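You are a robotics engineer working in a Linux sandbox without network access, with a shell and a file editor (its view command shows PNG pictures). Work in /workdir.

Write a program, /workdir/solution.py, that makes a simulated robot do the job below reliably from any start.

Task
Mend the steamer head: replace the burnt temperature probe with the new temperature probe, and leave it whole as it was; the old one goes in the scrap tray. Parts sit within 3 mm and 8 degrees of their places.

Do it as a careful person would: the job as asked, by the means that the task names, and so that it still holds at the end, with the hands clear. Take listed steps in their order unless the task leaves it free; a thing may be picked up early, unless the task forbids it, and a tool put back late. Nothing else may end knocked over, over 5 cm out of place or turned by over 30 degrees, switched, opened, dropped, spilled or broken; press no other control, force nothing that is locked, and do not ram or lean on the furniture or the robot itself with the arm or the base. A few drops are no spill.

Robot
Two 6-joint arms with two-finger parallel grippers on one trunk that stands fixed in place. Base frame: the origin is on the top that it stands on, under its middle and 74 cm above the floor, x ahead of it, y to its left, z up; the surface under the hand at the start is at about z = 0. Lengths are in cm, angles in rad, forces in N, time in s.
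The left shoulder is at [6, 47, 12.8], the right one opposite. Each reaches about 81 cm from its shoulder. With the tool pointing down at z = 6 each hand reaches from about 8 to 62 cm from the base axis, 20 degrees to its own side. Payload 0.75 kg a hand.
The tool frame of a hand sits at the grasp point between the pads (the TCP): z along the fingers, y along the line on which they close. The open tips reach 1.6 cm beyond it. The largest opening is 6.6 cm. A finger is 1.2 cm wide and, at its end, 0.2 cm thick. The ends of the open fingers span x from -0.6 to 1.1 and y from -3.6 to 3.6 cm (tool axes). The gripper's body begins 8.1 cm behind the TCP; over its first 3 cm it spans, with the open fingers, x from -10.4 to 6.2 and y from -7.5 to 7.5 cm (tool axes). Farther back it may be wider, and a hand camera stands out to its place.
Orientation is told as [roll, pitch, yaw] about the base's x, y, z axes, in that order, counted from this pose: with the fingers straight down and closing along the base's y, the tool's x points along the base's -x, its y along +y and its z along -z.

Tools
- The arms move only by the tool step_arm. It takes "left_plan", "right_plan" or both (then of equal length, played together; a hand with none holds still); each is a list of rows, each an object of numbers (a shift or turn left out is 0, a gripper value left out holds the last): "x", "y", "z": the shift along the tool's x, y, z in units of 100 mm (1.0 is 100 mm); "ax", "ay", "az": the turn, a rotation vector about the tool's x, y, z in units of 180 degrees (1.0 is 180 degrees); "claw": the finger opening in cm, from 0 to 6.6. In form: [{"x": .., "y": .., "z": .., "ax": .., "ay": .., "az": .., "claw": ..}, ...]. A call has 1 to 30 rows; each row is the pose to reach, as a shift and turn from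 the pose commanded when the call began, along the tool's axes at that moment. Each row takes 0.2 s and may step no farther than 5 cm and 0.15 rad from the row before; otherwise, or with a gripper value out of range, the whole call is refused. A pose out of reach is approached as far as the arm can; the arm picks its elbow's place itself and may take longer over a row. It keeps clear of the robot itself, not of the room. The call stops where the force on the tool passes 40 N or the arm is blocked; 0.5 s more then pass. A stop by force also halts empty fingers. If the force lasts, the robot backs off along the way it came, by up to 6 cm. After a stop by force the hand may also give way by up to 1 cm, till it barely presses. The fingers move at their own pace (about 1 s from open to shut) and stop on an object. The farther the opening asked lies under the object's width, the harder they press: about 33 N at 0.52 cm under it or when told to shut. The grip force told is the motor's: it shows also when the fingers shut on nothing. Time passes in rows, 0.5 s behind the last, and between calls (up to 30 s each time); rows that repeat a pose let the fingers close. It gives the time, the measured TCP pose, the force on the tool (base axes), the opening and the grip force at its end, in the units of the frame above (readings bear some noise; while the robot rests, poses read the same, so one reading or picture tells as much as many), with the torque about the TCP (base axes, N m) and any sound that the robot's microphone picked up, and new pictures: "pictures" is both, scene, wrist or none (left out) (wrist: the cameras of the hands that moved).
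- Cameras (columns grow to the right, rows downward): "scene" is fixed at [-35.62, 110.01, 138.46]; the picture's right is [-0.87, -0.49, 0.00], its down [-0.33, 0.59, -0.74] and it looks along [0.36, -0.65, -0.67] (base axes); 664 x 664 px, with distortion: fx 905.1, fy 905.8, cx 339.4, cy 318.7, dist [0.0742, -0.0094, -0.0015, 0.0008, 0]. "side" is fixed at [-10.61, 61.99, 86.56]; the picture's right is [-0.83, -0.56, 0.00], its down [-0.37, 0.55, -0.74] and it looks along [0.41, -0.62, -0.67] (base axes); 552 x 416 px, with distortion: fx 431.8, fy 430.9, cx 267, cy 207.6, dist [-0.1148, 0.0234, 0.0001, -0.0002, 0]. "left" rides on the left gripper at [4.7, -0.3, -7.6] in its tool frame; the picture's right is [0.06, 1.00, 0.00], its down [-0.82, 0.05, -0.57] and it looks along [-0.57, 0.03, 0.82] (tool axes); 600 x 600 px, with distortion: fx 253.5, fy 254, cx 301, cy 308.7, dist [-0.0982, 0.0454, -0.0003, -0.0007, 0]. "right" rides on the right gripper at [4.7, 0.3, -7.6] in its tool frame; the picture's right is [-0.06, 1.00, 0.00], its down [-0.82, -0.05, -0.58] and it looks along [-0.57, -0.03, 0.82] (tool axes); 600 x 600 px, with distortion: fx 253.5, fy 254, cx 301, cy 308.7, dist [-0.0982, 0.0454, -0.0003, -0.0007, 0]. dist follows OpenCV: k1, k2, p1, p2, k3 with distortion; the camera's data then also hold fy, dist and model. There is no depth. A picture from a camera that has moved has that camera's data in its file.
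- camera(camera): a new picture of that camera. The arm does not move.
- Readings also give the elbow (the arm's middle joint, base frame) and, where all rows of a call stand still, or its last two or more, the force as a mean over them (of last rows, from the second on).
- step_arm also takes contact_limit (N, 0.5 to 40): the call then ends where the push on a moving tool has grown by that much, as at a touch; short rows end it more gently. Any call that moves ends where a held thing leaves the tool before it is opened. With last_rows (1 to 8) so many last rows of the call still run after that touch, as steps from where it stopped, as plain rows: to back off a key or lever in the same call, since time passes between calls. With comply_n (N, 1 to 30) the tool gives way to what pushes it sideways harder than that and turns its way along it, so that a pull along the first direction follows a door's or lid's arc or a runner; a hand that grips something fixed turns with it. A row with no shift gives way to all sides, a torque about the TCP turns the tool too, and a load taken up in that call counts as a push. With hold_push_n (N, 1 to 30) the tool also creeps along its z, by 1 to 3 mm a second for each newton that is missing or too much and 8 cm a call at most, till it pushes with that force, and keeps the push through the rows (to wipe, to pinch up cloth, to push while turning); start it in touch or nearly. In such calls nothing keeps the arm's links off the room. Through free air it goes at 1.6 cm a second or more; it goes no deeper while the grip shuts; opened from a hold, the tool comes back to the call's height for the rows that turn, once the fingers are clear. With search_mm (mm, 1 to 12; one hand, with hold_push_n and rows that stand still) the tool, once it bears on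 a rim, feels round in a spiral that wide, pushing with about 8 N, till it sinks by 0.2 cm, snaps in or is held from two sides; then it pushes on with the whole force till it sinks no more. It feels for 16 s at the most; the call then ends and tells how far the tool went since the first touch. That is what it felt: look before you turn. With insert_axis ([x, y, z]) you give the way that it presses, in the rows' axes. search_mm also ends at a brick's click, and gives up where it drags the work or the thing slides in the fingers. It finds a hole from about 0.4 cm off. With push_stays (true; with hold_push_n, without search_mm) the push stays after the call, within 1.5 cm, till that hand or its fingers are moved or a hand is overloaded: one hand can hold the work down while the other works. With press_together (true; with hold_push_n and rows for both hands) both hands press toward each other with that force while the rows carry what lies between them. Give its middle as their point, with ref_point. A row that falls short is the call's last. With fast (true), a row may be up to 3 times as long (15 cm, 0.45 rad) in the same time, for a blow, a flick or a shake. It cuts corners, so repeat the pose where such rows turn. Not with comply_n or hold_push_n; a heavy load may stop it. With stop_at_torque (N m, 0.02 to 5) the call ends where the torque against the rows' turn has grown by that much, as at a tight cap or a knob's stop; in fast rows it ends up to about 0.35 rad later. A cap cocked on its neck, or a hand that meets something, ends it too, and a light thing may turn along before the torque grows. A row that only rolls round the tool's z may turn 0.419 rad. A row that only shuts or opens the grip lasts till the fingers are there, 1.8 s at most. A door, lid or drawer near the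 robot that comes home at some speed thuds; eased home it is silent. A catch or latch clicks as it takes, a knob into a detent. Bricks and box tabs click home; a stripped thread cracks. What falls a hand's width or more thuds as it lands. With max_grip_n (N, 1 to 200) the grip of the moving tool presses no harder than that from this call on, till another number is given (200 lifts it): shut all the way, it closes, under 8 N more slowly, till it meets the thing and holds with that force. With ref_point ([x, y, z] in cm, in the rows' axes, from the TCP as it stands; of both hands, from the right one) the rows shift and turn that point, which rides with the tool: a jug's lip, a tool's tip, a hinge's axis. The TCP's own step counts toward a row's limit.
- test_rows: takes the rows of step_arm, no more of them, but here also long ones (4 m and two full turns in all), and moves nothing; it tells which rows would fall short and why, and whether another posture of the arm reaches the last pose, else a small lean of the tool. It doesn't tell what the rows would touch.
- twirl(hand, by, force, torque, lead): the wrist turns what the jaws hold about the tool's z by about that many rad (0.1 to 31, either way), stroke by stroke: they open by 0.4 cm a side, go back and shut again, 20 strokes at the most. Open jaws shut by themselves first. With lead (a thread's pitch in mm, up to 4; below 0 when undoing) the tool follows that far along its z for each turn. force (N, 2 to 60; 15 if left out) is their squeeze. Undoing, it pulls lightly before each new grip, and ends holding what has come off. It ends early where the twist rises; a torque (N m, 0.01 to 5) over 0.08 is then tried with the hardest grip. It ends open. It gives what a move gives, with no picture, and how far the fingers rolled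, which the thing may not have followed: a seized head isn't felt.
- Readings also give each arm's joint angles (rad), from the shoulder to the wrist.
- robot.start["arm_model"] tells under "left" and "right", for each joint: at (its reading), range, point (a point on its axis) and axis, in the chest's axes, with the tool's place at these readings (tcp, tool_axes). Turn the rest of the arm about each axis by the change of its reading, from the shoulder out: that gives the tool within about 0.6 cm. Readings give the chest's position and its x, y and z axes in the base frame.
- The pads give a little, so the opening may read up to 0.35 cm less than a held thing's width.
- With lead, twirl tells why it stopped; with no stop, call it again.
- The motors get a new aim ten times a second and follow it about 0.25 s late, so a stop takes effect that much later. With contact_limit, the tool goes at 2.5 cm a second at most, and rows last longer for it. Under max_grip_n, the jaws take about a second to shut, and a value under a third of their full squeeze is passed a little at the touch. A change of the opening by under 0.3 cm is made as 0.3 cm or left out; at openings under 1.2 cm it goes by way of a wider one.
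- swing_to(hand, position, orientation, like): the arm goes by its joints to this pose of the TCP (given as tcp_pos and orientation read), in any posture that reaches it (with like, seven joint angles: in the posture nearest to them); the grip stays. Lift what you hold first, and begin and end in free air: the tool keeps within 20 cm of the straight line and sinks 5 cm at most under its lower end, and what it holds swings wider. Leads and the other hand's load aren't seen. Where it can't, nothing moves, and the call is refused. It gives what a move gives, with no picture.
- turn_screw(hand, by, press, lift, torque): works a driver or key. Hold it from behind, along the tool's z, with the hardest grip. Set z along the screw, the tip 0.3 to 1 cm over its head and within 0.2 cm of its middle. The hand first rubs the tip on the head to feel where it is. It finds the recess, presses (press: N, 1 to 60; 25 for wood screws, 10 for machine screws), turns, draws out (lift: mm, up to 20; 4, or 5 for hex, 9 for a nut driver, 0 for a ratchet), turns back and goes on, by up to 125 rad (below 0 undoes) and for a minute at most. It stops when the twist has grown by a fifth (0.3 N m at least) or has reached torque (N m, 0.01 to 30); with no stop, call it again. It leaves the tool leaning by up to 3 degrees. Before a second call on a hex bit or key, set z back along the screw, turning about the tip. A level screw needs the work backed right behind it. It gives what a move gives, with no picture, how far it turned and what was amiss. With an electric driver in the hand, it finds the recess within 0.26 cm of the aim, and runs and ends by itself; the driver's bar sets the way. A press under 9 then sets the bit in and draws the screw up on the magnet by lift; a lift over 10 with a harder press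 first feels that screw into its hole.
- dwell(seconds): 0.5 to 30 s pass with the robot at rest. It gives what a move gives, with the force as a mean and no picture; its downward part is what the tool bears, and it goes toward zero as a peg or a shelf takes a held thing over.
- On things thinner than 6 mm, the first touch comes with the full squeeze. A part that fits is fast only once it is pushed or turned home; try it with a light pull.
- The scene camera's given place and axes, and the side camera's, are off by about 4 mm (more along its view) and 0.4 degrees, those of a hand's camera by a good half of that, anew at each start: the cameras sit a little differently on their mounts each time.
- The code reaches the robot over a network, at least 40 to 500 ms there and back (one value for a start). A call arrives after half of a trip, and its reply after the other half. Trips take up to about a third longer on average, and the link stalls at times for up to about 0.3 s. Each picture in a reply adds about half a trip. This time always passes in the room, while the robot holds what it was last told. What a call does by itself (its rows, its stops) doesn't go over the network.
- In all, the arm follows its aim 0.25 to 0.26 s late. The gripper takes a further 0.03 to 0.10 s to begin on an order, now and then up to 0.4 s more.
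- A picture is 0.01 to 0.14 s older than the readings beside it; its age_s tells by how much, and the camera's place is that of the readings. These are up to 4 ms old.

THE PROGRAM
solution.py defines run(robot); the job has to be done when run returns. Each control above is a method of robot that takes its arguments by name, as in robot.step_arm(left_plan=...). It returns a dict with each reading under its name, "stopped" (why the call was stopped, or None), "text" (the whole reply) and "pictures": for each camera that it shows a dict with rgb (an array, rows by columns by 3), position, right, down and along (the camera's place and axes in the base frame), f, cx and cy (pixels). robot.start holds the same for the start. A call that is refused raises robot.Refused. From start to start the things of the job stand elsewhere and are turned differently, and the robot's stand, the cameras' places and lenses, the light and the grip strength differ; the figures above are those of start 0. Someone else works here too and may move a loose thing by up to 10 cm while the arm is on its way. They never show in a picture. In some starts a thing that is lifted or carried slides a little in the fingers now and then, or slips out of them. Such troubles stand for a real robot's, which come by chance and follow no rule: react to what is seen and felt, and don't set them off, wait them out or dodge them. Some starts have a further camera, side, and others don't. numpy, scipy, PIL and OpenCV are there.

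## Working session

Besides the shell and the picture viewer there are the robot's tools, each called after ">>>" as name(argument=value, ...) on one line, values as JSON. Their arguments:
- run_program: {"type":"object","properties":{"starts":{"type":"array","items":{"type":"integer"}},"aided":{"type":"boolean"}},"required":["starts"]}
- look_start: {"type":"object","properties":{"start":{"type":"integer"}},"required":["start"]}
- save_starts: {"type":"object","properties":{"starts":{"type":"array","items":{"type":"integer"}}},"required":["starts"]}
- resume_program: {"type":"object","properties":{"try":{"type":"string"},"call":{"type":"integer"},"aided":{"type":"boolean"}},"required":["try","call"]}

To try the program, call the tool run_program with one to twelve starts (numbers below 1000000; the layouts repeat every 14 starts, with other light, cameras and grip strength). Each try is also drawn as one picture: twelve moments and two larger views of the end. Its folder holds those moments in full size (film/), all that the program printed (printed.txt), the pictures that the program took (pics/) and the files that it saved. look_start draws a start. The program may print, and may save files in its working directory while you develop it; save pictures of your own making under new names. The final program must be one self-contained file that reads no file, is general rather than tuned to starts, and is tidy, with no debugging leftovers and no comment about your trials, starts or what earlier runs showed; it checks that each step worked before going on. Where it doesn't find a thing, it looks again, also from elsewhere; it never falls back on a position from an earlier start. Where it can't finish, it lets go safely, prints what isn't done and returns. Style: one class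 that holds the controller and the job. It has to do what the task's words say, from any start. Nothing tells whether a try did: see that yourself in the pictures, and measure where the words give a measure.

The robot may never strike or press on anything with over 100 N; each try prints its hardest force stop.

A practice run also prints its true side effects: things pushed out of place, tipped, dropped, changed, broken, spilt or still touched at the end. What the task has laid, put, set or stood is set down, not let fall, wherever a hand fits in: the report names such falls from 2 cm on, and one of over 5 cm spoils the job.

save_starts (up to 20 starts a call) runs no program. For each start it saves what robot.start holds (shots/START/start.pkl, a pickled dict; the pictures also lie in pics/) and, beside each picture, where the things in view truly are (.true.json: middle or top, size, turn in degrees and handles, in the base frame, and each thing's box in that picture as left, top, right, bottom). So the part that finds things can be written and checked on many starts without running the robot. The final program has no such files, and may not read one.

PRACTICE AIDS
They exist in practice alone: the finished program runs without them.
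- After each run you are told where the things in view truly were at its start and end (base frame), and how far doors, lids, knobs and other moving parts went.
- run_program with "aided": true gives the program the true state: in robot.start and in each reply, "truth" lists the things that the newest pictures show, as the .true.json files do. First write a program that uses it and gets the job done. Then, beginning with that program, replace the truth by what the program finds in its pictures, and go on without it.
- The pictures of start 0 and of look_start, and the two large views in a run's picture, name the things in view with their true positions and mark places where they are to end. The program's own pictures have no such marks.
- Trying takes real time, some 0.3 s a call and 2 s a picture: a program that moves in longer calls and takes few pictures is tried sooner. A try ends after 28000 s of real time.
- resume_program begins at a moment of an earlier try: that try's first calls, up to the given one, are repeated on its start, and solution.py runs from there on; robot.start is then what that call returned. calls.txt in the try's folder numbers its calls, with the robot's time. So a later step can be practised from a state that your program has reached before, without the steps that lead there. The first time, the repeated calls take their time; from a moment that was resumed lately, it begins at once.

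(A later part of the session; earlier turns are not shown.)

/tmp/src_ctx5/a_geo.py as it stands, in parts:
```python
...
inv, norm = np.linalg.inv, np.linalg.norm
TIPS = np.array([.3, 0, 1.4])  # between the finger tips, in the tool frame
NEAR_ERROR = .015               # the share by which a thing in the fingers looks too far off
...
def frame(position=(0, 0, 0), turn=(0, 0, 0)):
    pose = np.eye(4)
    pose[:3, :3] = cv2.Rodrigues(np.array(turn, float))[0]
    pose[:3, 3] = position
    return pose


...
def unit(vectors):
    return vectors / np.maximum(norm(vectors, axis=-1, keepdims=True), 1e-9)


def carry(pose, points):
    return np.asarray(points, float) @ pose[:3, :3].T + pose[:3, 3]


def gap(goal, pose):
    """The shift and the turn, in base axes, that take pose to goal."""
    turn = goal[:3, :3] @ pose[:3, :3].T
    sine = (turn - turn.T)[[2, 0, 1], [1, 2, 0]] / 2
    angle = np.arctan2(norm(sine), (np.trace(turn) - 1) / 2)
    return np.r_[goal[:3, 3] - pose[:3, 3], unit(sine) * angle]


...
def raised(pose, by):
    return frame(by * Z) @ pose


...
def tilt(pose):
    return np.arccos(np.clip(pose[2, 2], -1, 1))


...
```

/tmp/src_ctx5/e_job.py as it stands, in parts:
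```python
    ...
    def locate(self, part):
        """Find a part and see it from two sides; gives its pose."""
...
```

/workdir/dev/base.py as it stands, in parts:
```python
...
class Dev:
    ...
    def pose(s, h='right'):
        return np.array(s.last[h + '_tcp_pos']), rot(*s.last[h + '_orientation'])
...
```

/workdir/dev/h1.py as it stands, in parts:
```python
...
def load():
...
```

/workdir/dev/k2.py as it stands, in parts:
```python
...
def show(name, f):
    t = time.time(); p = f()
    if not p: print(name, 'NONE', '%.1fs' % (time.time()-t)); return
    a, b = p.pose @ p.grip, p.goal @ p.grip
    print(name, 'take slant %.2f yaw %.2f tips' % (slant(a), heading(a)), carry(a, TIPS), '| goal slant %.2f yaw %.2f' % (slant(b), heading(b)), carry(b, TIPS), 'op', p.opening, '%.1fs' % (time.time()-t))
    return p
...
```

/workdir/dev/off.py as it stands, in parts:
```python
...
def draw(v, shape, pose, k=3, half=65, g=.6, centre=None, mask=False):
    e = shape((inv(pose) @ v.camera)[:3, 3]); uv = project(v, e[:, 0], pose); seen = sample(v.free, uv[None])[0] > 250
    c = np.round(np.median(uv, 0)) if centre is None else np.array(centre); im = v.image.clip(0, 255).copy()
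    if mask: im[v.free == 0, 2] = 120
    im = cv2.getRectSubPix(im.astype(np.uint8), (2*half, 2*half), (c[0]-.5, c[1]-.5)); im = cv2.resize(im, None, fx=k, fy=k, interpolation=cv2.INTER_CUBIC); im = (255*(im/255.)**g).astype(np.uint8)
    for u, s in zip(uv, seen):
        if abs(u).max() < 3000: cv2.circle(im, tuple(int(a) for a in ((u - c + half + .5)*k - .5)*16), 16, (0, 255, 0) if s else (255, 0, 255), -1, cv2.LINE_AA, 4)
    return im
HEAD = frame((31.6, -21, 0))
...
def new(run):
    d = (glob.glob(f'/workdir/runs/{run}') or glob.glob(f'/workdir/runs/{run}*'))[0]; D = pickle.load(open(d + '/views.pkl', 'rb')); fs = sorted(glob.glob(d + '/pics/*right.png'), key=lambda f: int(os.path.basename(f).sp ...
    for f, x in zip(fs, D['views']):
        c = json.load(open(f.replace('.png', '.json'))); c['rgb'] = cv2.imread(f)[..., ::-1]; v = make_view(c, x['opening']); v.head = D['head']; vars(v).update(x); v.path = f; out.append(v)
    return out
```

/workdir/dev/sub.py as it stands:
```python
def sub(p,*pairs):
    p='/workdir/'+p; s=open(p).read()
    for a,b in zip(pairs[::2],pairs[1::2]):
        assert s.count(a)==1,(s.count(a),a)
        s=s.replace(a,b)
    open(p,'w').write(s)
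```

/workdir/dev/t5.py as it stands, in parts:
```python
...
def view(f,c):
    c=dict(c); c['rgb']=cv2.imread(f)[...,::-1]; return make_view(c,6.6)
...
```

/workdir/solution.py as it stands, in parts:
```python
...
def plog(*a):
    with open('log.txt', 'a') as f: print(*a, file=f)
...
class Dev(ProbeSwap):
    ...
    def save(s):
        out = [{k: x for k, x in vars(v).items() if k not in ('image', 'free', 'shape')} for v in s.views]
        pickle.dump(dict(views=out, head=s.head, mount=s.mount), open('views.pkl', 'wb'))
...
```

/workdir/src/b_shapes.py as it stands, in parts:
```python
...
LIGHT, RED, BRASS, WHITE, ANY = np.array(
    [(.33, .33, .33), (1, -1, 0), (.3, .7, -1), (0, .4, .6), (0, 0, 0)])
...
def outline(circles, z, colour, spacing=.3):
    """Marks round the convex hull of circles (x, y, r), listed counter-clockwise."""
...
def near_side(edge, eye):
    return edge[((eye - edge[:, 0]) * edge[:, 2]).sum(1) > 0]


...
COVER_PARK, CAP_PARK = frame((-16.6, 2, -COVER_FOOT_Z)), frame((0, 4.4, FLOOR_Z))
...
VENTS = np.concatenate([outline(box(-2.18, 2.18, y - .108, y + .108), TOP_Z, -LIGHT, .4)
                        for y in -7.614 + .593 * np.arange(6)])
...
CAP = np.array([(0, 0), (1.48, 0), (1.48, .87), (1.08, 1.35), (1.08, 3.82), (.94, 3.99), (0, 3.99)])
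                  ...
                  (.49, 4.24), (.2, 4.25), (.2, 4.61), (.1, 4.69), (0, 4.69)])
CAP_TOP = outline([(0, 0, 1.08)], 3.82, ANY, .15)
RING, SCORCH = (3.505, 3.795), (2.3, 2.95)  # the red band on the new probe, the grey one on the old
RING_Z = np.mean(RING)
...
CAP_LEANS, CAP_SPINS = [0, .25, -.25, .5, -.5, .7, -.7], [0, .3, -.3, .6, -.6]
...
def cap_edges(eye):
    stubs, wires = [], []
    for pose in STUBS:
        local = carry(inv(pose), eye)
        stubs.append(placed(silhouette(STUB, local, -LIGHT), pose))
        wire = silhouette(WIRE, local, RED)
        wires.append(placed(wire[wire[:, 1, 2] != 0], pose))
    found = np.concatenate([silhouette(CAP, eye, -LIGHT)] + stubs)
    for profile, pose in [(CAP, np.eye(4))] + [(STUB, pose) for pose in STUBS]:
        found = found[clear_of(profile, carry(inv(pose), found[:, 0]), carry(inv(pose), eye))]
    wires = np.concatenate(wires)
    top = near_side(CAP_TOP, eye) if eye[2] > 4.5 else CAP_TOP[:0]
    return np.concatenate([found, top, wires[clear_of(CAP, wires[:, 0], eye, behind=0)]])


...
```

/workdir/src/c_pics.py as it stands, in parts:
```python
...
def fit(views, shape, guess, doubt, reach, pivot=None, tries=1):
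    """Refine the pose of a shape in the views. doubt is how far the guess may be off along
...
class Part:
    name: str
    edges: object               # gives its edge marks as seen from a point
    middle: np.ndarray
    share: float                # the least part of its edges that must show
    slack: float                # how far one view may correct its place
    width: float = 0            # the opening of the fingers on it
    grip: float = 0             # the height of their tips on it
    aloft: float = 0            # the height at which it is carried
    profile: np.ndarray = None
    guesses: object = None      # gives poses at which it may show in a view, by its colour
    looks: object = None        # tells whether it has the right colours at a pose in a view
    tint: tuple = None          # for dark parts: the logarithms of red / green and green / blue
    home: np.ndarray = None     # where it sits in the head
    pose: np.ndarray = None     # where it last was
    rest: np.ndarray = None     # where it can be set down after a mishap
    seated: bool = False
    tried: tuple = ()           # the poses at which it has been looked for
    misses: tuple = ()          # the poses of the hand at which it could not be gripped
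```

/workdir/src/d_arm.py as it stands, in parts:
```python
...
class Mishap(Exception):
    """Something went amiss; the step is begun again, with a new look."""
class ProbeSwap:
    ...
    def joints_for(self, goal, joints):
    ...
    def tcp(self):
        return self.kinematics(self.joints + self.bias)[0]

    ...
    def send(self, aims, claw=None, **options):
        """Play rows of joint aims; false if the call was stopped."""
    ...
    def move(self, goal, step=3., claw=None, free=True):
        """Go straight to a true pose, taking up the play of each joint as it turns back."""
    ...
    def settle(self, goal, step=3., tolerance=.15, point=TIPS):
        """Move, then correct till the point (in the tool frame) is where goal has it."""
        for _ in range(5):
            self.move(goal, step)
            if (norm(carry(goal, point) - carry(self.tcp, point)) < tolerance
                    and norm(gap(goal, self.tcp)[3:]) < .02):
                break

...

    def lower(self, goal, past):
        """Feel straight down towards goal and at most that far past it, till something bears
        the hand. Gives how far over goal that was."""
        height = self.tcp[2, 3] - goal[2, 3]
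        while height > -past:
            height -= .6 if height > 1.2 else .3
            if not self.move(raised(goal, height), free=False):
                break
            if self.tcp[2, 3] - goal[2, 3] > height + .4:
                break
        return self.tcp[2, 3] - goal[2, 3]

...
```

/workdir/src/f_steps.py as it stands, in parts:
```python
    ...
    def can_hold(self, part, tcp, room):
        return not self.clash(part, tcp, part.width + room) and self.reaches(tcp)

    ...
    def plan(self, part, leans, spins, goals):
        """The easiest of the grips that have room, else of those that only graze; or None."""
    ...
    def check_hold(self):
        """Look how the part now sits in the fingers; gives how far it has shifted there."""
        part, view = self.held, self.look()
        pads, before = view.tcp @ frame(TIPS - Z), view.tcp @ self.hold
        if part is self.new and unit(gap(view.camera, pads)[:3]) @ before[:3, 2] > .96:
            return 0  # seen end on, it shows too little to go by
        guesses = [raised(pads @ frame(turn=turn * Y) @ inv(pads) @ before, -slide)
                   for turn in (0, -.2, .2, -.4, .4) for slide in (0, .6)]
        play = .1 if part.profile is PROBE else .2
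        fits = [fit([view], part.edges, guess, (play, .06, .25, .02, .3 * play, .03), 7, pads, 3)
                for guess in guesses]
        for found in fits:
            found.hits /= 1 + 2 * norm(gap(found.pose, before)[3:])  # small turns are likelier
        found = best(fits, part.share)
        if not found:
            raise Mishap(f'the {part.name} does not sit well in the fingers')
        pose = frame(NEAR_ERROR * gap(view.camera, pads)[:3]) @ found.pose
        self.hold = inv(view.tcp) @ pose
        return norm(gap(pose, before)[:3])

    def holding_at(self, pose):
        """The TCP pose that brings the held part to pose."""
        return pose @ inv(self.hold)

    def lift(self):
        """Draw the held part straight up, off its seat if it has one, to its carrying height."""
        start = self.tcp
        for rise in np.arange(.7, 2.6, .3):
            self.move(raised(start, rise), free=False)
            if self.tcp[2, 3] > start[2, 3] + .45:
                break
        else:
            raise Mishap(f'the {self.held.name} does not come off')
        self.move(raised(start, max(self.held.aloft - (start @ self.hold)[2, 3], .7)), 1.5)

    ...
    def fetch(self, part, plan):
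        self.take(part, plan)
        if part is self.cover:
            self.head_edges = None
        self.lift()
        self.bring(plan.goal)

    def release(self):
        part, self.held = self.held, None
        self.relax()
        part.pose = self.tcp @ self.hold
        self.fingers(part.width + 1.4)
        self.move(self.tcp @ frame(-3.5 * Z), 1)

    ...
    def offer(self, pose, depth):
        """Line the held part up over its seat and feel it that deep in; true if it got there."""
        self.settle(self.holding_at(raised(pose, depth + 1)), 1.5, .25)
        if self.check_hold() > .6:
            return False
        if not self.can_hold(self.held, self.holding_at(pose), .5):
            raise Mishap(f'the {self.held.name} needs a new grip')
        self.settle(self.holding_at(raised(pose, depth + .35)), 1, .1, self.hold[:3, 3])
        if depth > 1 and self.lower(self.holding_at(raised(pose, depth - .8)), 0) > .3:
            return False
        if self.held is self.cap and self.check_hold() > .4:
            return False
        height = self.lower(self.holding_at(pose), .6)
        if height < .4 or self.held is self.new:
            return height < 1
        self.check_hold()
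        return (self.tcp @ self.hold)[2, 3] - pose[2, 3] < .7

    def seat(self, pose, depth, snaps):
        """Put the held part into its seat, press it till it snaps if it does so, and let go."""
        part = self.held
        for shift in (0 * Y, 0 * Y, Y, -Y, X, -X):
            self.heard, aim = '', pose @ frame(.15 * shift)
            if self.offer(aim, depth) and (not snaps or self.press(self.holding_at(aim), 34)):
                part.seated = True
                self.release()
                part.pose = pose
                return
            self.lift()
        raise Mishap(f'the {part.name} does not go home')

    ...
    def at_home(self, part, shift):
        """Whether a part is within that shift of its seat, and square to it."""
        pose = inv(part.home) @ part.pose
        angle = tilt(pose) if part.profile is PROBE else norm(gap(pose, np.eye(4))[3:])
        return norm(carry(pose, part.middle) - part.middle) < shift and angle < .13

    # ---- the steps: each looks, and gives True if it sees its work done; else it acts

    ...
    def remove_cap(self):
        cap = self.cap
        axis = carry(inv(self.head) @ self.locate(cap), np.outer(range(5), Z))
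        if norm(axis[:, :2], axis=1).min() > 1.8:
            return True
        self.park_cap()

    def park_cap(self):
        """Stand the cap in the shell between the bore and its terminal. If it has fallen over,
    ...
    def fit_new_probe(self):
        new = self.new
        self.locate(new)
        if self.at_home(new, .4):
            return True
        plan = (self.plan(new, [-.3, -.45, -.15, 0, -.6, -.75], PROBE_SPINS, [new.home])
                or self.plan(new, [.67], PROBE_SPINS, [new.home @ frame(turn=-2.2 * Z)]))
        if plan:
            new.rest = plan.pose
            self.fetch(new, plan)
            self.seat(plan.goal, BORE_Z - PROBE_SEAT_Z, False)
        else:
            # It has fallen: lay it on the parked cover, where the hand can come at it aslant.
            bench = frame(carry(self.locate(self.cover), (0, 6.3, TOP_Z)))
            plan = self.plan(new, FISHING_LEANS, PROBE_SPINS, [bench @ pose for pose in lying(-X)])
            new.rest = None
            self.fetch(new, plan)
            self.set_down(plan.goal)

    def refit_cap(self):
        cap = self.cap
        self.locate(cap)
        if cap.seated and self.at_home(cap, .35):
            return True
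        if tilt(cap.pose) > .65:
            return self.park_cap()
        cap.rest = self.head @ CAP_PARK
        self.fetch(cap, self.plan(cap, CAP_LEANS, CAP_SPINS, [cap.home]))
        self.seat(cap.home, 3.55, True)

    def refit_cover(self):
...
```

```bash
cd /workdir/dev; cat > h5.py <<'E'
import pickle, numpy as np
np.set_printoptions(precision=2, suppress=True, linewidth=200)
R=pickle.load(open('/tmp/h4.pkl','rb'))
for name,share in (('contact cap',.42),('new probe',.5),('head cover',.55)):
    for a,b in ((2,0),(2,.3),(2,.6),(2,1),(1,.6),(3,1)):
        E=[];bad=[]
        for run,n,held,r in R:
            if held!=name: continue
            ok=r[:,1]>=share
            if not ok.any(): bad.append((run[4:],n,'none')); continue
            k=np.argmax(ok*r[:,0]*r[:,1]/(1+a*r[:,2]+b*r[:,3])); E.append(r[k,4:])
            if abs(r[k,5])>.2 or abs(r[k,4])>.2 or abs(r[k,7])>6: bad.append((run[9:],n,r[k,5].round(2).item(),round(r[k,7])))
        E=np.array(E); print(name,a,b,len(E),'mean',E.mean(0),'sd',E.std(0),len(bad),bad[:9])
E
python3 h5.py
```

```text
contact cap 2 0 114 mean [-0.    0.01 -0.01 -0.17] sd [0.04 0.13 0.16 2.61] 13 [('start13', 198, 'none'), ('102', 169, 0.24, 0), ('110', 158, 0.3, 0), ('2002', 174, 0.27, 0), ('2005', 221, 0.22, 1), ('2005', 225, -0.51, -17), ('2005', 229, -0.48, -14), ('2005', 272, 0.2, 1), ('2005', 286, 0.25, 3)]
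contact cap 2 0.3 114 mean [-0.    0.01 -0.01 -0.25] sd [0.04 0.12 0.15 2.62] 11 [('start13', 198, 'none'), ('102', 169, 0.24, 0), ('2002', 178, 0.35, -1), ('2005', 221, 0.22, 1), ('2005', 225, -0.51, -17), ('2005', 229, -0.48, -14), ('2005', 272, 0.2, 1), ('2005', 286, 0.25, 3), ('2005', 296, 0.27, 3)]
contact cap 2 0.6 114 mean [-0.    0.01 -0.01 -0.31] sd [0.04 0.12 0.15 2.62] 11 [('start13', 198, 'none'), ('102', 169, 0.24, 0), ('2002', 178, 0.35, -1), ('2005', 221, 0.22, 2), ('2005', 225, -0.51, -17), ('2005', 229, -0.48, -14), ('2005', 272, 0.2, 1), ('2005', 286, 0.25, 3), ('2005', 296, 0.27, 3)]
contact cap 2 1 114 mean [-0.    0.01 -0.01 -0.27] sd [0.04 0.12 0.15 2.67] 11 [('start13', 198, 'none'), ('102', 169, 0.24, 0), ('2002', 178, 0.35, -1), ('2005', 221, 0.22, 2), ('2005', 225, -0.51, -17), ('2005', 229, -0.44, -14), ('2005', 272, 0.2, 1), ('2005', 286, 0.25, 3), ('2005', 296, 0.27, 3)]
contact cap 1 0.6 114 mean [-0.    0.01 -0.01 -0.19] sd [0.04 0.12 0.16 2.61] 11 [('start13', 198, 'none'), ('102', 169, 0.24, 0), ('2002', 178, 0.35, -1), ('2005', 221, 0.22, 2), ('2005', 225, -0.51, -17), ('2005', 229, -0.44, -14), ('2005', 272, 0.2, 1), ('2005', 286, 0.25, 3), ('2005', 296, 0.27, 3)]
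contact cap 3 1 114 mean [-0.    0.01 -0.02 -0.3 ] sd [0.04 0.12 0.15 2.61] 11 [('start13', 198, 'none'), ('102', 169, 0.24, 0), ('2002', 178, 0.35, -1), ('2005', 221, 0.22, 2), ('2005', 225, -0.51, -17), ('2005', 229, -0.44, -14), ('2005', 272, 0.2, 1), ('2005', 286, 0.25, 3), ('2005', 296, 0.27, 3)]
new probe 2 0 34 mean [-0.01  0.01 -0.01  0.01] sd [0.03 0.05 0.04 0.48] 0 []
new probe 2 0.3 34 mean [-0.01  0.01 -0.01  0.02] sd [0.03 0.05 0.04 0.48] 0 []
new probe 2 0.6 34 mean [-0.01  0.01 -0.01  0.02] sd [0.03 0.05 0.04 0.48] 0 []
new probe 2 1 34 mean [-0.01  0.01 -0.01  0.04] sd [0.03 0.05 0.04 0.49] 0 []
new probe 1 0.6 34 mean [-0.01  0.01 -0.01  0.03] sd [0.03 0.05 0.04 0.48] 0 []
new probe 3 1 34 mean [-0.01  0.01 -0.01  0.02] sd [0.03 0.05 0.04 0.48] 0 []
head cover 2 0 33 mean [-0.02  0.01  0.04  0.02] sd [0.04 0.03 0.04 0.37] 0 []
head cover 2 0.3 33 mean [-0.02  0.01  0.03  0.02] sd [0.04 0.03 0.04 0.37] 0 []
head cover 2 0.6 33 mean [-0.02  0.01  0.03  0.02] sd [0.04 0.03 0.04 0.37] 0 []
head cover 2 1 33 mean [-0.02  0.01  0.03  0.02] sd [0.04 0.03 0.04 0.37] 0 []
head cover 1 0.6 33 mean [-0.02  0.01  0.03  0.02] sd [0.04 0.03 0.04 0.37] 0 []
head cover 3 1 33 mean [-0.02  0.01  0.03  0.02] sd [0.04 0.03 0.04 0.37] 0 []
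```

```bash
cd /workdir/dev; cat > h6.py <<'E'
from off import *
R=pickle.load(open('/tmp/h4.pkl','rb')); ims=[]
for run,n in (('023_start102',169),('023_start110',158),('025_start301',160),('025_start2005',286)):
    r=[x[3] for x in R if x[0]==run and x[1]==n][0]; print(run,n); print(r[np.argsort(-r[:,0])][[0,2,4,6,8]])
    V=new(run); i=[k for k,v in enumerate(V) if v.n==n][0]; v=V[i]
    for h,t in ((v.hold,'before'),(V[i+1].hold,'after')):
        im=draw(v,cap_edges,v.tcp@h,k=2.2,half=75,centre=(305,255),g=.45); cv2.putText(im,'%s %d %s'%(run[9:],n,t),(2,14),0,.5,(255,255,0)); ims.append(im)
    ims.append(draw(v,lambda e:VENTS[:1],frame((0,0,-99)),k=2.2,half=75,centre=(305,255),g=.45))
show(ims,3)
E
python3 h6.py
```

```text
023_start102 169
[[38.24  0.5   0.24  0.52 -0.05 -0.33  0.21 12.51]
 [36.82  0.53  0.04  0.55 -0.01  0.24 -0.26  0.32]
 [36.39  0.48  0.13  0.33 -0.05 -0.19  0.39  6.53]
 [28.81  0.42  0.58  0.6  -0.05  0.51 -0.14 32.06]
 [24.1   0.31  0.34  0.69 -0.01 -0.42 -0.52 18.77]]
023_start110 158
[[41.03  0.53  0.02  0.21  0.04 -0.04  0.26 -0.68]
 [39.55  0.56  0.02  0.37  0.04  0.31 -0.16  0.24]
 [37.68  0.54  0.02  0.29  0.04  0.28 -0.08  0.06]
 [29.59  0.42  0.35  0.7   0.11  0.65  0.86 18.18]
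 [27.17  0.37  0.33  0.23 -0.15 -0.56  0.12 18.33]]
025_start301 160
[[38.67  0.55  0.04  0.57  0.08  0.3  -0.34  1.16]
 [37.28  0.51  0.02  0.01  0.04 -0.06  0.07  0.2 ]
 [30.64  0.44  0.05  0.24  0.04  0.13 -0.12  3.02]
 [24.82  0.34  0.28  0.25  0.1  -0.59  0.27 15.97]
 [16.3   0.25  0.46  0.33  0.04  0.74  0.05 26.54]]
025_start2005 286
[[40.91  0.58  0.05  0.32 -0.03  0.25 -0.4   2.76]
 [39.22  0.56  0.07  0.28 -0.03  0.22 -0.38  3.62]
 [29.64  0.43  0.04  0.22 -0.04 -0.15  0.04  2.5 ]
 [22.88  0.37  0.1   0.32 -0.02  0.12  0.21  5.61]
 [16.47  0.21  0.22  0.22  0.06 -0.32 -0.37 12.94]]
```

View /tmp/m.png

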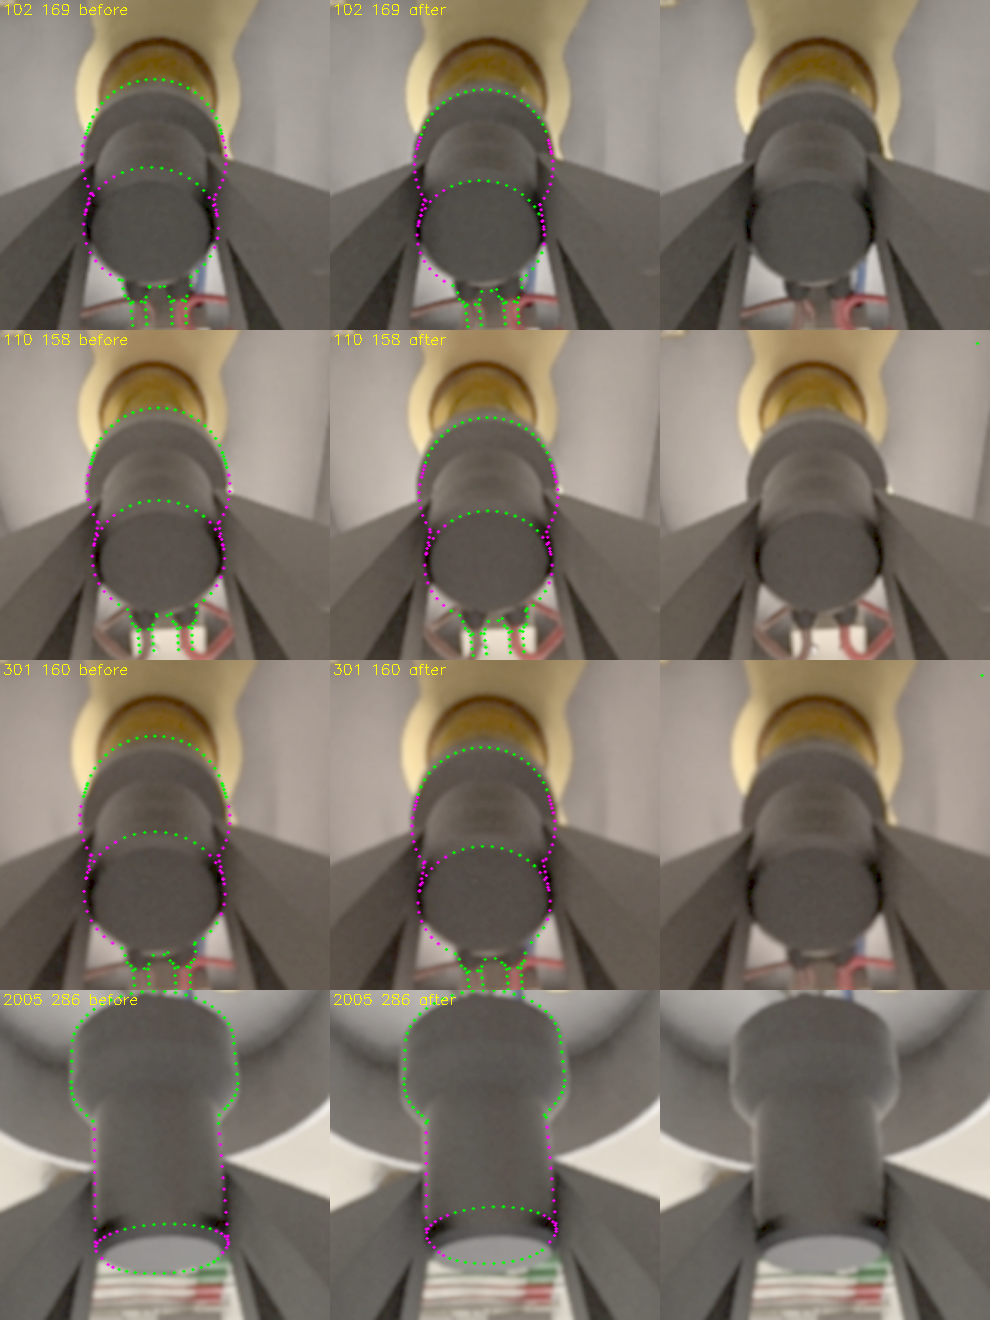

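```bash
cd /workdir/dev; cat > h7.py <<'E'
from off import *
from multiprocessing import Pool
def load():
    if os.path.exists('/tmp/caps.pkl'): return pickle.load(open('/tmp/caps.pkl','rb'))
    out=[]
    for d in sorted(glob.glob('/workdir/runs/02[357]*')+glob.glob('/workdir/runs/017*')+glob.glob('/workdir/runs/014_start13')):
        if not os.path.exists(d+'/views.pkl'): continue
        run=os.path.basename(d); ns=[int(l.split()[0]) for l in open(d+'/log.txt') if ' hold ' in l[:10]]
        for v in new(run):
            t=[t for t in v.truth or [] if t['name']=='contact cap']
            if v.n in ns and v.held=='contact cap' and t: v.t=t[0]; v.run=run; v.truth=None; v.image=v.image.astype(np.float16); out.append(v)
    pickle.dump(out,open('/tmp/caps.pkl','wb')); return out
V=load()
A=outline([(0,0,.94)],3.99,ANY,.15); B=outline([(0,0,1.48)],.87,ANY,.2)
def shape(kind):
    def f(eye):
        e=[cap_edges(eye)]
        if 'a' in kind and eye[2]>4.5: e.append(near_side(A,eye))
        if 'b' in kind: b=near_side(B,eye); e.append(b[(unit(eye-b[:,0])*b[:,2]).sum(1)>.1])
        return np.concatenate(e)
    return f
def job(a):
    i,kind=a; v=SimpleNamespace(**vars(V[i])); v.image=v.image.astype(np.float32); e=shape(kind); play=.2
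    pads,before=v.tcp@frame(TIPS-Z),v.tcp@v.hold
    guesses=[raised(pads@frame(turn=k*Y)@inv(pads)@before,-sl) for k in (0,-.2,.2,-.4,.4) for sl in (0,.6)]
    fits=[fit([v],e,before,(.06,.06,.06,.02,.02,.03),3,pads)]+[fit([v],e,g,(play,.06,.25,.02,.3*play,.03),7,pads,3) for g in guesses]
    rows=[]
    for f in fits:
        P=frame(NEAR_ERROR*gap(v.camera,pads)[:3])@f.pose; T=HEAD@inv(v.head)@P; loc=carry(inv(before),pads[:3,3])
        rows.append((f.hits,f.share,norm(gap(f.pose,before)[3:]),norm(carry(P,loc)-pads[:3,3]),*(carry(T,(0,.2,2))-v.t['centre']),np.degrees(tilt(T))-v.t['tilt']))
    return v.run,v.n,np.array(rows)
if __name__=='__main__':
    for kind in sys.argv[1:]:
        with Pool(2) as P: R=P.map(job,[(i,kind) for i in range(len(V))])
        pickle.dump(R,open('/tmp/h7_%s.pkl'%kind,'wb'))
E
cat > h8.py <<'E'
import pickle, sys, numpy as np
np.set_printoptions(precision=2, suppress=True, linewidth=200)
for kind in sys.argv[1:]:
    R=pickle.load(open('/tmp/h7_%s.pkl'%kind,'rb'))
    for tight,a,b in ((0,2,0),(1,2,0),(1,2,.5),(1,2,1)):
        E=[];bad=[];S=[]
        for run,n,r in R:
            r=r[1-tight:]; k=np.argmax(r[:,0]*r[:,1]/(1+a*r[:,2]+b*r[:,3])); E.append(r[k,4:]); S.append(r[k,1])
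            if abs(r[k,5])>.2 or abs(r[k,4])>.2 or abs(r[k,7])>6: bad.append('%s@%d:%.2f/%d'%(run[9:],n,r[k,5],r[k,7]))
        E=np.array(E); print(kind,tight,a,b,'mean',E.mean(0),'sd',E.std(0),'share',np.sort(S)[[0,1,2,5,50]],len(bad),*bad[:14])
E
time python3 h7.py ab n; python3 h8.py ab n
```

```text
ab 0 2 0 mean [-0.01 -0.03  0.01 -1.02] sd [0.04 0.19 0.27 8.03] share [0.12 0.43 0.5  0.52 0.63] 3 13@198:1.69/-81 2005@225:-0.57/-27 2005@229:-0.64/-14
ab 1 2 0 mean [-0.01 -0.03  0.02 -1.02] sd [0.04 0.19 0.27 8.03] share [0.12 0.43 0.5  0.52 0.63] 3 13@198:1.69/-81 2005@225:-0.57/-27 2005@229:-0.64/-14
ab 1 2 0.5 mean [-0.01 -0.03  0.   -1.03] sd [0.04 0.18 0.25 8.01] share [0.12 0.43 0.5  0.51 0.63] 3 13@198:1.69/-81 2005@225:-0.57/-27 2005@229:-0.43/-13
ab 1 2 1 mean [-0.01 -0.03 -0.   -1.04] sd [0.04 0.18 0.25 8.01] share [0.12 0.43 0.5  0.52 0.62] 3 13@198:1.69/-81 2005@225:-0.57/-27 2005@229:-0.43/-13
n 0 2 0 mean [-0.    0.02 -0.02 -0.96] sd [0.04 0.19 0.21 7.79] share [0.17 0.48 0.49 0.52 0.6 ] 13 13@198:1.53/-79 102@169:0.24/0 110@158:0.30/0 2002@178:0.35/0 2005@221:0.22/1 2005@225:-0.50/-18 2005@229:-0.48/-14 2005@272:0.20/1 2005@286:0.25/2 2005@296:0.27/2 2005@306:0.26/1 2005@319:0.25/1 301@160:0.30/1
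n 1 2 0 mean [-0.    0.02 -0.01 -1.11] sd [0.04 0.19 0.21 7.75] share [0.17 0.48 0.49 0.52 0.6 ] 13 13@198:1.53/-79 102@169:0.24/0 110@158:0.30/0 2002@178:0.35/0 2005@221:0.22/1 2005@225:-0.50/-18 2005@229:-0.48/-14 2005@272:0.20/1 2005@286:0.25/2 2005@296:0.27/2 2005@306:0.26/1 2005@319:0.25/1 301@160:0.30/1
n 1 2 0.5 mean [-0.    0.01 -0.01 -1.15] sd [0.04 0.18 0.21 7.75] share [0.17 0.47 0.48 0.51 0.6 ] 10 13@198:1.53/-79 2002@178:0.35/0 2005@221:0.22/1 2005@225:-0.50/-18 2005@229:-0.48/-14 2005@272:0.20/1 2005@286:0.25/2 2005@296:0.27/2 2005@306:0.26/1 2005@319:0.25/1
n 1 2 1 mean [-0.    0.01 -0.01 -1.16] sd [0.04 0.18 0.21 7.75] share [0.17 0.47 0.48 0.51 0.6 ] 11 13@198:1.53/-79 2002@178:0.35/0 2005@221:0.22/1 2005@225:-0.50/-18 2005@229:-0.44/-13 2005@272:0.20/1 2005@286:0.24/2 2005@296:0.25/2 2005@306:0.26/1 2005@319:0.25/1 301@164:0.20/2
real	5m10.853s
user	9m17.052s
sys	0m2.018s
```

```bash
cd /workdir/dev; python3 - <<'E'
import pickle, numpy as np
np.set_printoptions(precision=2, suppress=True, linewidth=200)
R=pickle.load(open('/tmp/h7_ab.pkl','rb')); S=[]
for run,n,r in R:
    r=r[1:]; k=np.argmax(r[:,0]*r[:,1]/(1+2*r[:,2])); S.append((r[k,2],r[k,3]))
    if r[k,2]>.1 or r[k,3]>.25 or abs(r[k,7])>6: print(run,n,r[k])
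E
cat > h9.py <<'E'
from off import *
from multiprocessing import Pool
A=outline([(0,0,.94)],3.99,ANY,.15); B=outline([(0,0,1.48)],.87,ANY,.2)
def rich(eye):
    e=[cap_edges(eye)]
    if eye[2]>4.5: e.append(near_side(A,eye))
    b=near_side(B,eye); e.append(b[(unit(eye-b[:,0])*b[:,2]).sum(1)>.1])
    return np.concatenate(e)
def one(d):
    run=os.path.basename(d); out=[]; V=new(run)
    for l in open(d+'/log.txt'):
        if 'confirm contact cap' not in l: continue
        n=int(l.split()[0]); I=[k for k,v in enumerate(V) if v.n==n]
        if not I: continue
        views=V[I[0]-1:I[0]+1]; ok=' ok ' in l; s=l.split('] [')[1]; c=np.array(s.split(']')[0].split(),float); ti,yaw=np.radians([float(s.split('tilt ')[1].split()[0]),float(s.split('yaw ')[1].split()[0])+90])
        if ti>.6: continue
        T=frame(c,yaw*Z)@frame(turn=ti*X)@frame((0,-.2,-2)); T=views[1].head@inv(HEAD)@T; res=[]
        for e in (cap_edges,rich):
            r=fit(views,e,T,(.5,.5,.3,.15,.15,.2),9,tries=8); fs=[fit([v],e,r.pose,(.12,.008),6,tries=4) for v in views]
            P=HEAD@inv(views[1].head)@fs[1].pose; t=[t for t in views[1].truth or [] if t['name']=='contact cap']
            res+=[np.mean([f.share for f in fs]),min(f.share for f in fs),norm(carry(P,(0,.2,2))-t[0]['centre']) if t else -1]
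        out.append((run,n,ok,res))
    return out
if __name__=='__main__':
    with Pool(2) as P: R=sum(P.map(one,[d for d in sorted(glob.glob('/workdir/runs/02[357]*')) if os.path.exists(d+'/views.pkl')]),[])
    E=np.array([r[3] for r in R if r[2]]); print(len(E),'mean',E.mean(0),'min',E.min(0),'p10',np.percentile(E,10,axis=0),'max',E.max(0))
    for r in R:
        if not r[2] or r[3][3]<.48 or r[3][5]>.2: print(r[:3],np.array(r[3]))
E
time python3 h9.py
```

```text
014_start13 176 [72.76  0.75  0.4   0.14 -0.02 -0.02  0.    0.28]
014_start13 181 [65.05  0.66  0.4   0.14  0.03 -0.02 -0.09  0.4 ]
014_start13 183 [76.2   0.79  0.41  0.14 -0.    0.05 -0.08  0.4 ]
014_start13 187 [72.51  0.75  0.41  0.14  0.01  0.01 -0.1   0.24]
014_start13 189 [73.85  0.77  0.41  0.13 -0.05  0.01 -0.08  0.53]
014_start13 198 [ 10.5    0.12   0.04   0.52  -0.05   1.69  -1.65 -81.01]
017_start37 163 [71.34  0.74  0.34  0.21 -0.01 -0.05 -0.07 -0.37]
023_start102 173 [67.83  0.68  0.03  0.48 -0.07 -0.09  0.08 -0.15]
023_start102 179 [63.52  0.64  0.07  0.29 -0.   -0.06  0.12  0.32]
023_start110 164 [68.3   0.68  0.02  0.43  0.02 -0.11  0.07  0.04]
025_start2002 178 [56.54  0.57  0.02  0.49  0.04 -0.   -0.02 -0.08]
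025_start2002 185 [55.96  0.56  0.07  0.34  0.01 -0.    0.03  0.09]
025_start2005 210 [52.5   0.71  0.3   0.27 -0.02 -0.03  0.09  1.03]
025_start2005 221 [46.73  0.58  0.04  0.48  0.    0.09 -0.07 -1.91]
025_start2005 225 [ 40.39   0.43   0.07   0.89  -0.07  -0.57  -1.7  -27.12]
025_start2005 229 [ 36.51   0.61   0.01   0.63  -0.05  -0.64   1.12 -14.16]
025_start2005 268 [62.9   0.64  0.66  0.23 -0.02 -0.02 -0.05 -0.81]
025_start2005 282 [68.79  0.69  0.04  0.32 -0.07 -0.06 -0.06 -0.62]
025_start2005 292 [68.57  0.68  0.04  0.32 -0.09  0.02 -0.09 -0.58]
025_start2005 302 [72.01  0.71  0.04  0.32 -0.02  0.01 -0.07 -0.43]
025_start2005 315 [66.92  0.66  0.04  0.34 -0.08  0.04 -0.14 -0.67]
025_start2005 327 [69.27  0.69  0.05  0.32 -0.05  0.03 -0.08 -0.41]
025_start301 164 [60.25  0.62  0.03  0.52  0.03 -0.04  0.01 -0.04]
025_start303 168 [67.41  0.67  0.67  0.26 -0.02  0.05  0.01 -1.29]
027_start2005 184 [53.1   0.64  0.15  0.29  0.    0.05 -0.28 -0.44]
027_start2005 391 [50.85  0.56  0.07  0.33  0.   -0.08  0.07  0.05]
92 mean [0.68 0.65 0.06 0.69 0.66 0.07] min [0.54 0.45 0.02 0.55 0.47 0.02] p10 [0.6  0.54 0.02 0.62 0.57 0.02] max [0.79 0.79 0.15 0.81 0.79 0.19]
('025_start2005', 249, False) [0.33 0.32 0.83 0.31 0.31 0.81]
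('025_start2005', 349, False) [0.28 0.17 0.89 0.28 0.2  0.99]
('027_start2002', 292, False) [0.27 0.24 1.41 0.27 0.23 1.24]
('027_start2005', 227, False) [0.33 0.24 1.04 0.3  0.22 1.05]
real	2m41.914s
user	5m3.305s
sys	0m2.429s
```

```bash
cd /workdir/dev; cat > /tmp/e1.py <<'E'
from sub import sub
sub('src/b_shapes.py',
"CAP_TOP = outline([(0, 0, 1.08)], 3.82, ANY, .15)\n",
"CAP_CREASES = np.concatenate([outline([(0, 0, r)], z, ANY, .17) for r, z in CAP[[2, 4, 5]]])\n",
"""    top = near_side(CAP_TOP, eye) if eye[2] > 4.5 else CAP_TOP[:0]
    return np.concatenate([found, top, wires""",
"""    creases = near_side(CAP_CREASES, eye) if eye[2] > 4.5 else CAP_CREASES[:0]
    return np.concatenate([found, creases, wires""")
sub('src/d_arm.py' if 'def lower' in open('/workdir/src/d_arm.py').read() else 'src/e_job.py',
'''    def lower(self, goal, past):
        """Feel straight down towards goal and at most that far past it, till something bears
        the hand. Gives how far over goal that was."""
        height = self.tcp[2, 3] - goal[2, 3]
        while height > -past:
            height -= .6 if height > 1.2 else .3
            if not self.move(raised(goal, height), free=False):
                break
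            if self.tcp[2, 3] - goal[2, 3] > height + .4:
                break
''','''    def lower(self, goal, past, step=.3, clear=np.inf):
        """Feel straight down towards goal and at most that far past it, till something bears
        the hand; gives how far over goal that was. No joint turns back on the way, and above
        the height clear, where nothing can be touched, the arm learns its sag."""
        start = self.joints + self.bias
        change = self.joints_for(raised(goal, -past), start) - start
        turning = abs(change) > .003
        self.way = np.where(turning, np.sign(change), self.way)
        for height in np.arange(self.tcp[2, 3] - goal[2, 3], -past, -step) - step:
            joints = self.joints_for(raised(goal, height), start) - self.bias
            aim = np.where(turning, joints + self.sag + self.play * self.way, self.aim)
            if not self.send([aim] * 2):
                break
            if height > clear:
                self.sag = self.sag + .6 * turning * np.clip(joints - self.joints, -.008, .008)
            elif self.tcp[2, 3] - goal[2, 3] > height + step + .1:
                break
''')
sub('src/f_steps.py',
'''        self.hold = inv(view.tcp) @ pose
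        return norm(gap(pose, before)[:3])
''','''        self.hold, shift = inv(view.tcp) @ pose, norm(gap(pose, before)[:3])
        if part is self.cap and shift > .5:  # held askew, it could lever the probe out
            raise Mishap(f'the {part.name} has shifted in the fingers')
        return shift
''',
'''(start @ self.hold)[2, 3], .7)), 1.5)''','''(start @ self.hold)[2, 3], .7)), .5)''',
'''        self.settle(self.holding_at(raised(pose, depth + 1)), 1.5, .25)
        if self.check_hold() > .6:
            return False
        if not self.can_hold(self.held, self.holding_at(pose), .5):
            raise Mishap(f'the {self.held.name} needs a new grip')
        self.settle(self.holding_at(raised(pose, depth + .35)), 1, .1, self.hold[:3, 3])
        if depth > 1 and self.lower(self.holding_at(raised(pose, depth - .8)), 0) > .3:
            return False
        if self.held is self.cap and self.check_hold() > .4:
            return False
        height = self.lower(self.holding_at(pose), .6)
''','''        above = raised(pose, depth + 1)
        self.settle(self.holding_at(above), 1, .25)
        if self.check_hold() > .6:
            return False
        if not self.can_hold(self.held, self.holding_at(pose), .5):
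            raise Mishap(f'the {self.held.name} needs a new grip')
        self.settle(self.holding_at(above), .3, .1, self.hold[:3, 3])
        height = self.lower(self.holding_at(pose), .6, .15, depth + .2)
''',
'''                part.seated = True
                self.release()
                part.pose = pose
                return
            self.lift()
''','''                part.seated = snaps
                self.release()
                part.pose = pose
                return
            if part is self.cap and (self.tcp @ self.hold)[2, 3] < pose[2, 3] + 1.8:
                break  # drawn off from so deep, it may unseat the probe
            self.lift()
''',
'''        cap = self.cap
        axis = carry(inv(self.head) @ self.locate(cap), np.outer(range(5), Z))
        if norm(axis[:, :2], axis=1).min() > 1.8:
            return True
        self.park_cap()
''','''        self.locate(self.cap)
        if self.cap_is_off():
            return True
        self.park_cap()
''',
'''    # ---- the steps: each looks''','''    def cap_is_off(self):
        axis = carry(inv(self.head) @ self.cap.pose, np.outer(range(5), Z))
        return norm(axis[:, :2], axis=1).min() > 1.8

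    # ---- the steps: each looks''',
'''        if self.at_home(new, .4):
            return True
''','''        new.seated = self.at_home(new, .4)
        if new.seated:
            return True
''',
'''        if tilt(cap.pose) > .65:
            return self.park_cap()
        cap.rest = self.head @ CAP_PARK
        self.fetch(cap, self.plan(cap, CAP_LEANS, CAP_SPINS, [cap.home]))
        self.seat(cap.home, 3.55, True)
''','''        if tilt(cap.pose) > .65 or not self.cap_is_off():
            self.park_cap()
        elif self.new.seated or self.fit_new_probe():
            self.new.seated = False  # if this try fails, the probe has to be seen again
            cap.rest = self.head @ CAP_PARK
            self.fetch(cap, self.plan(cap, CAP_LEANS, CAP_SPINS, [cap.home]))
            self.seat(cap.home, 3.55, True)
''')
sub('src/c_pics.py', "    seated: bool = False\n", "    seated: bool = False        # heard to snap home, or seen there\n")
E
cat sub.py; cp /tmp/e1.py e1.py; python3 e1.py && rm e1.py; cd ..; cat > dev/y3.py <<'E'
class Exp(Dev):
    def lower(s, goal, *a, **k):
        s.trace = (goal, []); r = super().lower(goal, *a, **k); T = np.array(s.trace[1]); s.trace = None
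        if len(a) > 1 and len(T):
            for i, name in enumerate(('x', 'y', 'h', 'Fz')): plog('      ', name, ' '.join(('%5.2f' if i < 3 else '%5.0f') % x for x in T[:, i]))
        return r
    trace = None
    def take_reading(s, reply):
        super().take_reading(reply)
        if s.trace: p = s.hold[:3, 3]; s.trace[1].append((*(carry(s.tcp, p) - carry(s.trace[0], p)), reply['right_wrist_force'][2]))
    def lift(s):
        s.verbose = True
        try: super().lift()
        finally: s.verbose = False
def run(robot):
    s = Exp(robot)
    try: s.run()
    except Exception:
        import traceback; plog(traceback.format_exc()); print('CRASH')
    finally: plog(n(), 'end t', s.reply['time']); s.save()
E
./mk.sh y3 && grep -c "cap_is_off" solution.py
```

```text
def sub(p,*pairs):
    p='/workdir/'+p; s=open(p).read()
    for a,b in zip(pairs[::2],pairs[1::2]):
        assert s.count(a)==1,(s.count(a),a)
        s=s.replace(a,b)
    open(p,'w').write(s)
3
```

>>> run_program(starts=[2005,2002,306,307], aided=true)

```text
start 2005: the program ran to its end; ended at 502 s after 289 calls; force stops 0; side effects: none; picture: runs/028_start2005/film.png
truly, at the start (base frame, cm): head cover middle [31.6, -20.7, 6.7], turned -90.0 degrees; head scrap top [23.5, -42.1, 0.4], turned -102.0 degrees; machine base middle [35.1, 45.0, 2.3], turned -90.0 degrees; scrap tray middle [23.5, -42.1, 1.1], turned -102.0 degrees; wiring chart middle [63.5, 45.0, 13.3], turned -90.0 degrees; steamer head leaflet middle [58.0, -32.4, 13.3], turned -88.0 degrees; red lead middle [36.9, 24.5, 0.3]; red plug middle [28.0, 26.6, 0.7], turned 90.0 degrees; red plug middle [28.0, 22.4, 0.7], turned 90.0 degrees; green plug middle [28.0, 18.1, 0.7], turned 90.0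 degrees; green lead middle [36.9, 16.0, 0.3]; green plug middle [28.0, 13.9, 0.7], turned 90.0 degrees
truly, at the end (base frame, cm): head cover middle [31.6, -20.7, 6.7], turned -90.0 degrees; burnt temperature probe middle [23.6, -41.9, 2.8], turned -96.0 degrees; head scrap top [23.6, -42.1, 0.4], turned -102.0 degrees; machine base middle [35.1, 45.0, 2.3], turned -90.0 degrees; wiring chart middle [63.5, 45.0, 13.3], turned -90.0 degrees; probe holder middle [36.0, -0.5, 1.2], turned -124.0 degrees; steamer head leaflet middle [58.0, -32.4, 13.3], turned -88.0 degrees; scrap tray middle [23.6, -42.1, 1.1], turned -102.0 degrees; red lead middle [36.9, 24.5, 0.3]; red plug middle [28.0, 26.6, 0.7], turned 90.0 degrees; red plug middle [28.0, 22.4, 0.7], turned 90.0 degrees; green plug middle [28.0, 18.1, 0.7], turned 90.0 degrees; green lead middle [36.9, 16.0, 0.3]; green plug middle [28.0, 13.9, 0.7], turned 90.0 degrees
The head is mended.

start 2002: the program ran to its end; ended at 552 s after 284 calls; force stops 0; side effects: none; picture: runs/028_start2002/film.png
truly, at the start (base frame, cm): new temperature probe middle [46.0, -1.9, 2.4], turned 42.0 degrees; head cover middle [31.6, -20.7, 6.7], turned -90.0 degrees; head scrap top [21.7, -42.0, 0.4], turned -96.0 degrees; machine base middle [35.1, 45.0, 2.3], turned -90.0 degrees; scrap tray middle [21.7, -42.0, 1.1], turned -96.0 degrees; wiring chart middle [63.5, 45.0, 13.3], turned -90.0 degrees; steamer head leaflet middle [54.9, -32.0, 13.3], turned -96.0 degrees; red lead middle [36.9, 24.5, 0.3]; red plug middle [28.0, 26.6, 0.7], turned 90.0 degrees; red plug middle [28.0, 22.4, 0.7], turned 90.0 degrees; green plug middle [28.0, 18.1, 0.7], turned 90.0 degrees; green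 lead middle [36.9, 16.0, 0.3]; green plug middle [28.0, 13.9, 0.7], turned 90.0 degrees; probe holder middle [38.4, 1.8, 1.2], turned -105.0 degrees
truly, at the end (base frame, cm): new temperature probe middle [31.6, -21.0, 3.8], turned 72.0 degrees; head cover middle [31.6, -20.7, 6.7], turned -90.0 degrees; burnt temperature probe middle [22.1, -41.7, 2.8], turned -94.0 degrees; head scrap top [21.8, -42.0, 0.4], turned -97.0 degrees; machine base middle [35.1, 45.0, 2.3], turned -90.0 degrees; wiring chart middle [63.5, 45.0, 13.3], turned -90.0 degrees; steamer head leaflet middle [54.9, -32.0, 13.3], turned -96.0 degrees; scrap tray middle [21.8, -42.0, 1.1], turned -97.0 degrees; probe holder middle [38.4, 1.8, 1.2], turned -105.0 degrees; red lead middle [36.9, 24.5, 0.3]; red plug middle [28.0, 26.6, 0.7], turned 90.0 degrees; red plug middle [28.0, 22.4, 0.7], turned 90.0 degrees; green plug middle [28.0, 18.1, 0.7], turned 90.0 degrees; green lead middle [36.9, 16.0, 0.3]; green plug middle [28.0, 13.9, 0.7], turned 90.0 degrees
The head is mended.

start 306: the program ran to its end; ended at 463 s after 276 calls; force stops 0; side effects: none; picture: runs/028_start306/film.png
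truly, at the start (base frame, cm): new temperature probe middle [26.8, 8.5, 2.4], turned -172.0 degrees; head cover middle [31.6, -20.7, 6.7], turned -90.0 degrees; head scrap top [32.9, -46.4, 0.4], turned -51.0 degrees; machine base middle [35.1, 45.0, 2.3], turned -90.0 degrees; wiring chart middle [63.5, 45.0, 13.3], turned -90.0 degrees; red lead middle [36.9, 24.5, 0.3]; red plug middle [28.0, 26.6, 0.7], turned 90.0 degrees; red plug middle [28.0, 22.4, 0.7], turned 90.0 degrees; scrap tray middle [32.9, -46.4, 1.1], turned -51.0 degrees; green plug middle [28.0, 18.1, 0.7], turned 90.0 degrees; green lead middle [36.9, 16.0, 0.3]; green plug middle [28.0, 13.9, 0.7], turned 90.0 degrees
truly, at the end (base frame, cm): head cover middle [31.6, -20.7, 6.7], turned -90.0 degrees; burnt temperature probe middle [33.2, -46.2, 2.8], turned -92.0 degrees; head scrap top [33.0, -46.4, 0.4], turned -51.0 degrees; machine base middle [35.1, 45.0, 2.3], turned -90.0 degrees; wiring chart middle [63.5, 45.0, 13.3], turned -90.0 degrees; red lead middle [36.9, 24.5, 0.3]; red plug middle [28.0, 26.6, 0.7], turned 90.0 degrees; probe holder middle [37.0, -1.9, 1.2], turned -77.0 degrees; red plug middle [28.0, 22.4, 0.7], turned 90.0 degrees; steamer head leaflet middle [59.1, -9.3, 13.3], turned -85.0 degrees; scrap tray middle [33.0, -46.4, 1.1], turned -51.0 degrees; green plug middle [28.0, 18.1, 0.7], turned 90.0 degrees; green lead middle [36.9, 16.0, 0.3]; green plug middle [28.0, 13.9, 0.7], turned 90.0 degrees
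The head is mended.

start 307: the program ran to its end; ended at 520 s after 280 calls; force stops 0; side effects: none; picture: runs/028_start307/film.png
truly, at the start (base frame, cm): new temperature probe middle [35.2, 2.3, 2.4], turned 27.0 degrees; head cover middle [31.6, -20.7, 6.7], turned -90.0 degrees; head scrap top [22.4, -42.5, 0.4], turned -70.0 degrees; machine base middle [35.1, 45.0, 2.3], turned -90.0 degrees; wiring chart middle [63.5, 45.0, 13.3], turned -90.0 degrees; scrap tray middle [22.4, -42.5, 1.1], turned -70.0 degrees; red lead middle [36.9, 24.6, 0.3]; red plug middle [28.0, 26.6, 0.7], turned 90.0 degrees; red plug middle [28.0, 22.4, 0.7], turned 90.0 degrees; steamer head leaflet middle [56.4, -14.8, 13.3], turned -92.0 degrees; green plug middle [28.0, 18.1, 0.7], turned 90.0 degrees; green lead middle [36.9, 16.0, 0.3]
truly, at the end (base frame, cm): new temperature probe middle [31.6, -20.9, 3.8], turned 19.0 degrees; head cover middle [31.6, -20.7, 6.7], turned -90.0 degrees; burnt temperature probe middle [22.7, -42.2, 2.8], turned -91.0 degrees; head scrap top [22.5, -42.5, 0.4], turned -70.0 degrees; machine base middle [35.1, 45.0, 2.3], turned -90.0 degrees; steamer head leaflet middle [56.4, -14.8, 13.3], turned -92.0 degrees; wiring chart middle [63.5, 45.0, 13.3], turned -90.0 degrees; scrap tray middle [22.5, -42.5, 1.1], turned -70.0 degrees; probe holder middle [29.6, 3.5, 1.2], turned -103.0 degrees; red lead middle [36.9, 24.6, 0.3]; red plug middle [28.0, 26.6, 0.7], turned 90.0 degrees; red plug middle [28.0, 22.4, 0.7], turned 90.0 degrees; green plug middle [28.0, 18.1, 0.7], turned 90.0 degrees; green lead middle [36.9, 16.0, 0.3]; green plug middle [28.0, 13.9, 0.7], turned 90.0 degrees
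The head is mended.
```

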